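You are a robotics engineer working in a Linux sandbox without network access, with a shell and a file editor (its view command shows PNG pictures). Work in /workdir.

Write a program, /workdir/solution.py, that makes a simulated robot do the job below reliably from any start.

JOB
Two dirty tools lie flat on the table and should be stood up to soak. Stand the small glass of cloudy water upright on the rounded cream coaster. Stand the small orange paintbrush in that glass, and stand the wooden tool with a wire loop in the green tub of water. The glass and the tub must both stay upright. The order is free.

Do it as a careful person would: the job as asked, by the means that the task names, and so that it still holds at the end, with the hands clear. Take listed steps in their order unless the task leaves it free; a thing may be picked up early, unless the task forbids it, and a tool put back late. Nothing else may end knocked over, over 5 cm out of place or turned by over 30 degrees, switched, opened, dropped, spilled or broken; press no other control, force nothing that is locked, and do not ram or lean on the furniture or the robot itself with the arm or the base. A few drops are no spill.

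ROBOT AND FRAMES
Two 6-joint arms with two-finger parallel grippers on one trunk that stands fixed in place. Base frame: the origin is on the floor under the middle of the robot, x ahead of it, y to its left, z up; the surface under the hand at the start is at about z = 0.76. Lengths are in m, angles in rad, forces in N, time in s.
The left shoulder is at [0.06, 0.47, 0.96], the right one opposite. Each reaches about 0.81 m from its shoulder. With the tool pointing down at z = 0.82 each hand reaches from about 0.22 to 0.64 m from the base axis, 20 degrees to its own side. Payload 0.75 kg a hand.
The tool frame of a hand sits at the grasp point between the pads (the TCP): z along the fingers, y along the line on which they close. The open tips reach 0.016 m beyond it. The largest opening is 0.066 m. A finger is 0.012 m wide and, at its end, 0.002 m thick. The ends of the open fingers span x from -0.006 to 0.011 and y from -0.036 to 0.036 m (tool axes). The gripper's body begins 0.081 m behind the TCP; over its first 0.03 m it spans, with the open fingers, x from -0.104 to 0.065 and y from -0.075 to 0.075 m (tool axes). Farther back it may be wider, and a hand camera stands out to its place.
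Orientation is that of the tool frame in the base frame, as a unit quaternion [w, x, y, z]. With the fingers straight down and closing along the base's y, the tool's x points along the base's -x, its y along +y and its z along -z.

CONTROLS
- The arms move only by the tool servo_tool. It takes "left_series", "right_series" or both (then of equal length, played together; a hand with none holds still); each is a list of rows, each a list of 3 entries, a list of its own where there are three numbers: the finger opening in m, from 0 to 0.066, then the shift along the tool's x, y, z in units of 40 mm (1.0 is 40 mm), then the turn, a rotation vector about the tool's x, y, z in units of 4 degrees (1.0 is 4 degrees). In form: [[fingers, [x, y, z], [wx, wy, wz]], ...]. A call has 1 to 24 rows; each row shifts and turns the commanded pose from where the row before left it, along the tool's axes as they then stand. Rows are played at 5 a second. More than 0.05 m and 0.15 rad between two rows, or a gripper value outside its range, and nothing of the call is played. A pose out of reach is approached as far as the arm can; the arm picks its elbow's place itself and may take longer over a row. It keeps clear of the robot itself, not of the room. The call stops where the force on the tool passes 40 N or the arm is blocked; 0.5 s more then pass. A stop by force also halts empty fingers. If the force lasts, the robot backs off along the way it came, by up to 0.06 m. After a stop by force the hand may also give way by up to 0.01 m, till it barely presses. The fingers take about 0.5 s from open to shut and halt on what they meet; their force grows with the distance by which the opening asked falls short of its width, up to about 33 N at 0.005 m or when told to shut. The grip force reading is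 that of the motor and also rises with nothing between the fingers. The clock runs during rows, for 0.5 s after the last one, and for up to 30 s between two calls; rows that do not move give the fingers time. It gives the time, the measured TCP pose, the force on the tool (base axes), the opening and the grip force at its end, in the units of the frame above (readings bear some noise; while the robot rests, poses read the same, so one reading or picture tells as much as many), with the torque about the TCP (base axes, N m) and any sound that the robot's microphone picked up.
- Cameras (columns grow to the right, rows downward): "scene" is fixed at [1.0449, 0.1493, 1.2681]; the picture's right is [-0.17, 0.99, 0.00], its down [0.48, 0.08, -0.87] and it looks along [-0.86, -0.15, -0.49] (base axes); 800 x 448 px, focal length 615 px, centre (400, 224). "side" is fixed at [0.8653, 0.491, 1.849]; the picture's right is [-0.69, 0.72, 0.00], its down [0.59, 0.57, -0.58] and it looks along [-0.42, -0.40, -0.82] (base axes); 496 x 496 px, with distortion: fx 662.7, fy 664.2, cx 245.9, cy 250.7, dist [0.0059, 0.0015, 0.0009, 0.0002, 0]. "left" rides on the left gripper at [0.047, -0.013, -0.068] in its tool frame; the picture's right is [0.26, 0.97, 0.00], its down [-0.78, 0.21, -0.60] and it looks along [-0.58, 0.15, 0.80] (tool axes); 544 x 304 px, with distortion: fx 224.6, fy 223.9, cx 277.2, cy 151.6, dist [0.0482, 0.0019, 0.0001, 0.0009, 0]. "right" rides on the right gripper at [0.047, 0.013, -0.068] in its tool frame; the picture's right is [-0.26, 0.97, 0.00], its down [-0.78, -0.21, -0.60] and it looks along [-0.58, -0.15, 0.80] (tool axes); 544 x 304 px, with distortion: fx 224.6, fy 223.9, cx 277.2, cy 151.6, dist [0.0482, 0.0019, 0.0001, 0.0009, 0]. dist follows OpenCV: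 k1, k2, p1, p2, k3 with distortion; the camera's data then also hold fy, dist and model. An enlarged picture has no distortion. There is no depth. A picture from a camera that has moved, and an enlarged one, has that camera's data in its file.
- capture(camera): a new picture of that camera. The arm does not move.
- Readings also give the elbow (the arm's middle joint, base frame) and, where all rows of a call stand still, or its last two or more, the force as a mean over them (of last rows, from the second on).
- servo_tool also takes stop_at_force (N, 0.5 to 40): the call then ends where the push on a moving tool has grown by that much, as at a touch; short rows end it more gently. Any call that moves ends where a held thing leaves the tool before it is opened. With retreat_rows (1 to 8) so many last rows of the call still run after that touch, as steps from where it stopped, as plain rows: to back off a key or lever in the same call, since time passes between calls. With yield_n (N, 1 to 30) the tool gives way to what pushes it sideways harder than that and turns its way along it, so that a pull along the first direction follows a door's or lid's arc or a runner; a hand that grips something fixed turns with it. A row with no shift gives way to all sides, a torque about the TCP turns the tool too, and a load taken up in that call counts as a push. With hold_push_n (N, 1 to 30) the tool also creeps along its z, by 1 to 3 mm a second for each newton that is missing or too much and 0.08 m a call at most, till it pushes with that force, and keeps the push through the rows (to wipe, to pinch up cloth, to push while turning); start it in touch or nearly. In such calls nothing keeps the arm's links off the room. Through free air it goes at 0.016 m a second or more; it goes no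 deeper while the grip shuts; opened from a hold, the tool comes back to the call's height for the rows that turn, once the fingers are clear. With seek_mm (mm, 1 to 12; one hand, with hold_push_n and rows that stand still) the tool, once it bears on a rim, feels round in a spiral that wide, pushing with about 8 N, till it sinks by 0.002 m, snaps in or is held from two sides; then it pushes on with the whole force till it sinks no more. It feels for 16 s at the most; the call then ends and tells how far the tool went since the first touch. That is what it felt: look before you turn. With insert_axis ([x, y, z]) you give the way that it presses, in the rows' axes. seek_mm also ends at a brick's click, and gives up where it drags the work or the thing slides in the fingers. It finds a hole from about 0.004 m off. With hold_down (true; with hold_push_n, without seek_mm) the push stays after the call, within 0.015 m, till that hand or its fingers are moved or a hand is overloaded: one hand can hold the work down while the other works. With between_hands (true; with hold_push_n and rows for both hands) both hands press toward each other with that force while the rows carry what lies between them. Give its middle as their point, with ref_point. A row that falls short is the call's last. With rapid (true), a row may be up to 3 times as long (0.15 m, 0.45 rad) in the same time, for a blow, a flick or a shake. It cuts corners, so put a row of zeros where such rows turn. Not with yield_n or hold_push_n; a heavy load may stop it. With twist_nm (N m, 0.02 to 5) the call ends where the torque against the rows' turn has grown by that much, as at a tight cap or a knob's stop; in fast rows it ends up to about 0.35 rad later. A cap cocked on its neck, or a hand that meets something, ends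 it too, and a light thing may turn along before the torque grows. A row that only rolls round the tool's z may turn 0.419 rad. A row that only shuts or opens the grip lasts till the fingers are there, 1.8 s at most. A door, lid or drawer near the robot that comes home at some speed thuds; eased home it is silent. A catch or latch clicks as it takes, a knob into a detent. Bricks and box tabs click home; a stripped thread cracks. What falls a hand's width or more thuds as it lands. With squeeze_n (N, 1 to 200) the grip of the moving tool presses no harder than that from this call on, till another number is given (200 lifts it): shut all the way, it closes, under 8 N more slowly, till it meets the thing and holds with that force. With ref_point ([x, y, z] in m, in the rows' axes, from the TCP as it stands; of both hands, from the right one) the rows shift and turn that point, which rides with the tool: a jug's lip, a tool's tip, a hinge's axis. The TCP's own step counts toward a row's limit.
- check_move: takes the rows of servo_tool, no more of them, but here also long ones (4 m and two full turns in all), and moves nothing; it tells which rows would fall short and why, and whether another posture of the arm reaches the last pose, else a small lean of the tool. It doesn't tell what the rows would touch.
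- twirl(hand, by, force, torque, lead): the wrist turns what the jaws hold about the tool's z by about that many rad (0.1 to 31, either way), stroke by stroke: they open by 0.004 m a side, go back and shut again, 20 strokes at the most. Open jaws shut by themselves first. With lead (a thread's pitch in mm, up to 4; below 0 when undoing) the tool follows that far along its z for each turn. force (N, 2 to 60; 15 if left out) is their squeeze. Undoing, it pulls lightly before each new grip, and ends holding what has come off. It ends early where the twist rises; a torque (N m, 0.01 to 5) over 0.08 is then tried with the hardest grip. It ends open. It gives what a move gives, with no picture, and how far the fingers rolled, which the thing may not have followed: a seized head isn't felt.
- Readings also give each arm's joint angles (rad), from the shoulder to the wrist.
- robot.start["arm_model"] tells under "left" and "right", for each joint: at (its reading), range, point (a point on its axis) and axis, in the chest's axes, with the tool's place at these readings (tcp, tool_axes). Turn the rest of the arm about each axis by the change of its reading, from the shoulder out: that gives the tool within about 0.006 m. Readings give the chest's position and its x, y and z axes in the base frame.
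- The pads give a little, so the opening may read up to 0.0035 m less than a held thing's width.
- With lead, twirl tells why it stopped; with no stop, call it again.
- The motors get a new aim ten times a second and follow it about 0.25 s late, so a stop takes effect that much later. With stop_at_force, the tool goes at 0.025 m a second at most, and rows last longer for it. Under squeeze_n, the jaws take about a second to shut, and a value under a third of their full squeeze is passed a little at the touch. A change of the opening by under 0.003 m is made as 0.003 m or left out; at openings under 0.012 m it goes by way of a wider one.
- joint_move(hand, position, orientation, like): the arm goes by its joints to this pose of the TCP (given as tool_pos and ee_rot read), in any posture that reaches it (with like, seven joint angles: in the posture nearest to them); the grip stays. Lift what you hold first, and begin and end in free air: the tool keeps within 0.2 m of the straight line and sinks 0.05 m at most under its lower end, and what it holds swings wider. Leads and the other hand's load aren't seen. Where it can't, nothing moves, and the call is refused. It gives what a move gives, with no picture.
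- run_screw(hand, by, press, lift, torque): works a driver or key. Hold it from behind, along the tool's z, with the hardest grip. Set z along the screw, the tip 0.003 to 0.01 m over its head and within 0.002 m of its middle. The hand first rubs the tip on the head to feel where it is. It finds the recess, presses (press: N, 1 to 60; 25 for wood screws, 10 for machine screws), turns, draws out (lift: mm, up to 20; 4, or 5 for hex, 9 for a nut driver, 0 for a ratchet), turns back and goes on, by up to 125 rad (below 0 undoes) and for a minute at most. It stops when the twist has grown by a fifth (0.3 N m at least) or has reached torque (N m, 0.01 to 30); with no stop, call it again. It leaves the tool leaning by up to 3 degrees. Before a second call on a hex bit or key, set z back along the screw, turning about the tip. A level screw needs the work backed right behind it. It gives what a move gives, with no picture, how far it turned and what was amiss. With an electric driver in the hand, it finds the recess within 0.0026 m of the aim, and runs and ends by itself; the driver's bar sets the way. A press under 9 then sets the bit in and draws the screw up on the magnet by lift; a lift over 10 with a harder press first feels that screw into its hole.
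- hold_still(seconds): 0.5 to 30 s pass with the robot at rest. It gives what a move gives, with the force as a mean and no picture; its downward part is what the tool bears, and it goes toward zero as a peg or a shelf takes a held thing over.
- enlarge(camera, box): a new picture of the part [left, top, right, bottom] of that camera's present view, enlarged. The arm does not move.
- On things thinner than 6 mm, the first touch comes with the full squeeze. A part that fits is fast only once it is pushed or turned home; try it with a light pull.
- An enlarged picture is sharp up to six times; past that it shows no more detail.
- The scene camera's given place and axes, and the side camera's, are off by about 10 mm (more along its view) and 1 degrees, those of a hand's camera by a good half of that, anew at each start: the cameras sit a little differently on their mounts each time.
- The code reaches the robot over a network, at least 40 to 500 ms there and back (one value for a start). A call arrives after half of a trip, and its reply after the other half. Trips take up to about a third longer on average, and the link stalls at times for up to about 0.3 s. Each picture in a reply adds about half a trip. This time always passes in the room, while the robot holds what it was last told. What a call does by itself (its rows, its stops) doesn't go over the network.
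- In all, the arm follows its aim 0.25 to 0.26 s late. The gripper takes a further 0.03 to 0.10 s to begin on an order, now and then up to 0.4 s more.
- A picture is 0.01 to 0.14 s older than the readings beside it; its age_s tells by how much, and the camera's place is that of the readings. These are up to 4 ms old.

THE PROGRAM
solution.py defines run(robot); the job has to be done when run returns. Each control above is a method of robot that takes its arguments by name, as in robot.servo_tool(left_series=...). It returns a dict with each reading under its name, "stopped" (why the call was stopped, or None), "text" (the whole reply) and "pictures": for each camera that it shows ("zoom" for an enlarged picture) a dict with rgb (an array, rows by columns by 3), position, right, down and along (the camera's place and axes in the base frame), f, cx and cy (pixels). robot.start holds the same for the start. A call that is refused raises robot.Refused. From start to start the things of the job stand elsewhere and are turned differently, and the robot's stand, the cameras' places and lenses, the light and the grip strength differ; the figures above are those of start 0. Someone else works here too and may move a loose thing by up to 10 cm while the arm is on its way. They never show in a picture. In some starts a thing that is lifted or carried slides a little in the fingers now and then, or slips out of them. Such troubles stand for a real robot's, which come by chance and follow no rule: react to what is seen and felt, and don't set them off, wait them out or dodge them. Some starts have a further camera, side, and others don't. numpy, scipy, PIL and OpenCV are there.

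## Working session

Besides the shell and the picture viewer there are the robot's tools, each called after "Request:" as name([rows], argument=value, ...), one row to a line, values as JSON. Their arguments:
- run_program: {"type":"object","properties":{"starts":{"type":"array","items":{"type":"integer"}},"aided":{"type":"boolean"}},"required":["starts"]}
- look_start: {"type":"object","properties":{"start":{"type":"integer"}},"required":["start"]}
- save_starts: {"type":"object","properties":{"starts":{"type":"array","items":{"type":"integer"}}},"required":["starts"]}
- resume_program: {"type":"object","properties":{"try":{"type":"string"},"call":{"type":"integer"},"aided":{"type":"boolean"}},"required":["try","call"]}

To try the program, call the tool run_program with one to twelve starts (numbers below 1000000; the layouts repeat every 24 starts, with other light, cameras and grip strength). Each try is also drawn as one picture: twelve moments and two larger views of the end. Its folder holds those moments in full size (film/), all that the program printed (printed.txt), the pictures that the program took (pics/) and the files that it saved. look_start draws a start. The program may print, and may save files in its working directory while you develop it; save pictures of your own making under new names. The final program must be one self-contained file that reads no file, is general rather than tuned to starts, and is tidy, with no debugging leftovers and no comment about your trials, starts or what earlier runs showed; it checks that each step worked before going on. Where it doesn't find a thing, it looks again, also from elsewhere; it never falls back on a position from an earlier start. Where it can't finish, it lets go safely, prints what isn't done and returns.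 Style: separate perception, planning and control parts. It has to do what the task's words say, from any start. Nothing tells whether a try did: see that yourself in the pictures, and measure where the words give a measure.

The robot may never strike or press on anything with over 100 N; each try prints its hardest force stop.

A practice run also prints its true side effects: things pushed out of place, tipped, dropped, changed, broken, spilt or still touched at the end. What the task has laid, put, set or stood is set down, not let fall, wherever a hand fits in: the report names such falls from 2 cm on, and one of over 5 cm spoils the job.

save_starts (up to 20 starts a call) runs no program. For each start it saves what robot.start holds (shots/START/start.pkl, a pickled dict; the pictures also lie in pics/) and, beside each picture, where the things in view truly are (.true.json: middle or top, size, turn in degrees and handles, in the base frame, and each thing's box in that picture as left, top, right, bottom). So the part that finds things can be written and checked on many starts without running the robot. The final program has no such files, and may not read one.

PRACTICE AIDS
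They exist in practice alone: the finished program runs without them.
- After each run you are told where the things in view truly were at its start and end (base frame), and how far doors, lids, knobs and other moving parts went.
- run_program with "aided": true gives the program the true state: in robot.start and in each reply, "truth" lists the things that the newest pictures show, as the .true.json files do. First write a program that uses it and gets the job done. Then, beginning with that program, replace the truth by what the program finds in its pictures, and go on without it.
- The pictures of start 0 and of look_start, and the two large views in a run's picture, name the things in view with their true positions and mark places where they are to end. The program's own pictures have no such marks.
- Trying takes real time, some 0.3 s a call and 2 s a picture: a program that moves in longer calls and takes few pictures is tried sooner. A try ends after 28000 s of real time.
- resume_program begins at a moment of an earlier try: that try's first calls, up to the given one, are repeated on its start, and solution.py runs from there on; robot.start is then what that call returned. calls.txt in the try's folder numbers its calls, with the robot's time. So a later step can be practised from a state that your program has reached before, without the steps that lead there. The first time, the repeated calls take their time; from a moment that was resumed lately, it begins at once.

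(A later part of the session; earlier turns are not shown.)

View /workdir/view/ends_056_057.png

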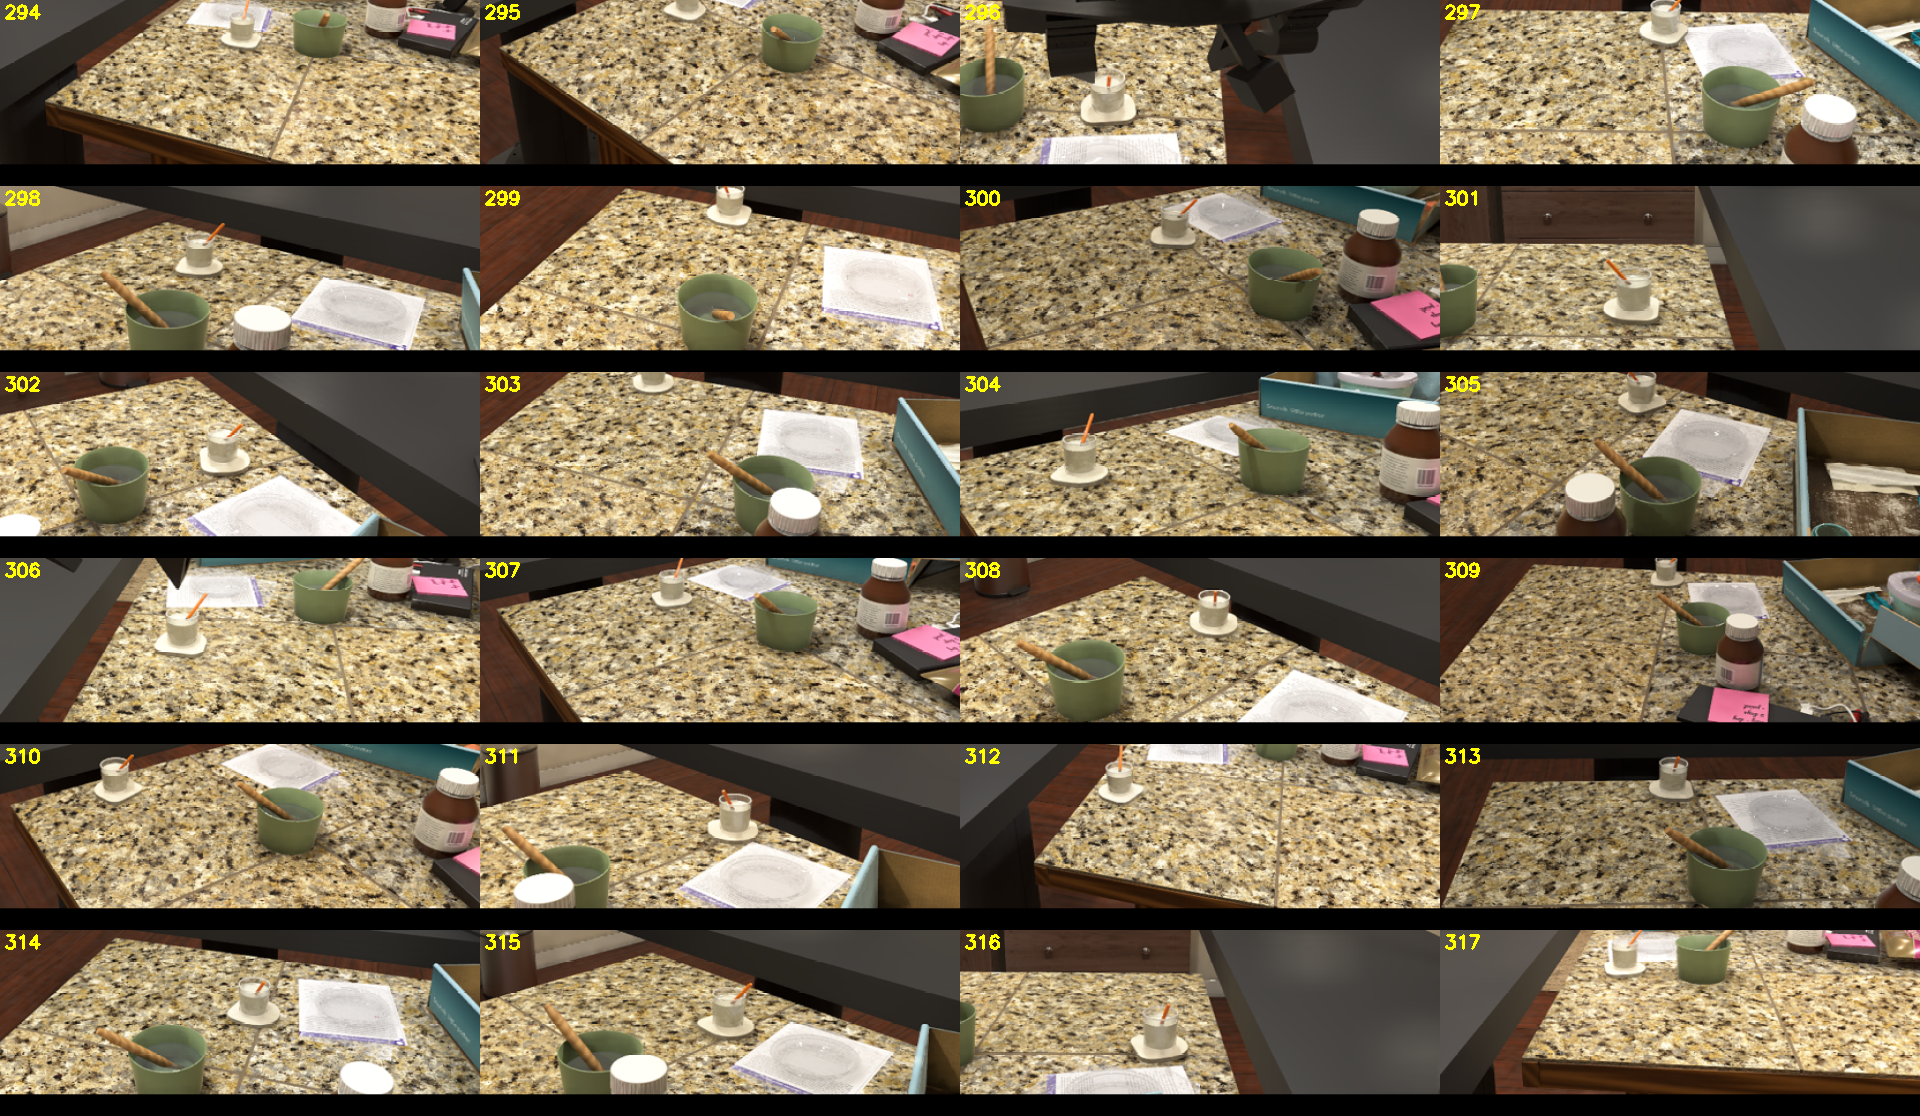

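View /workdir/runs/056_start300/film.png

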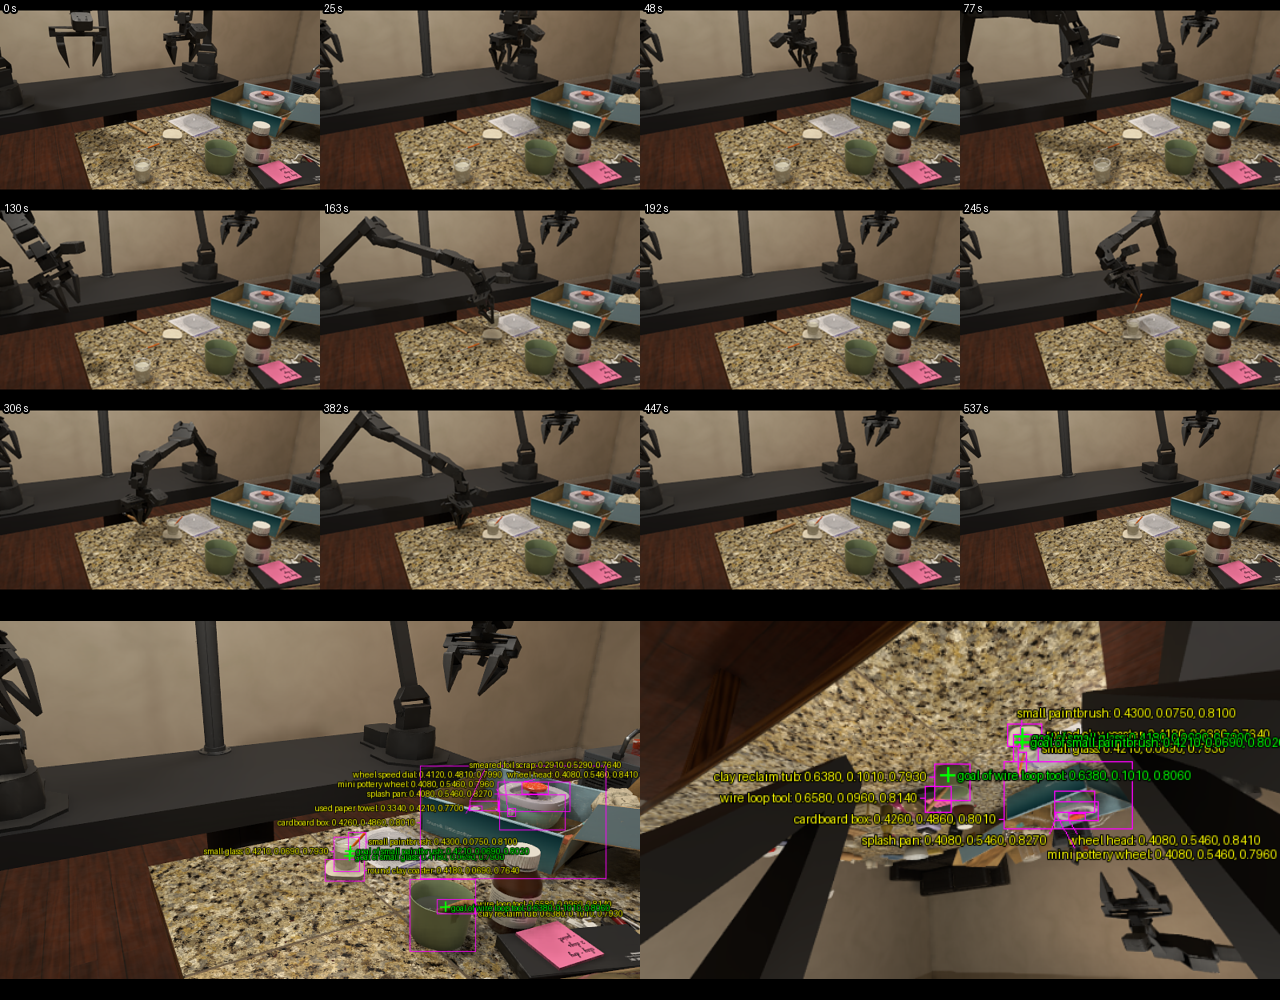

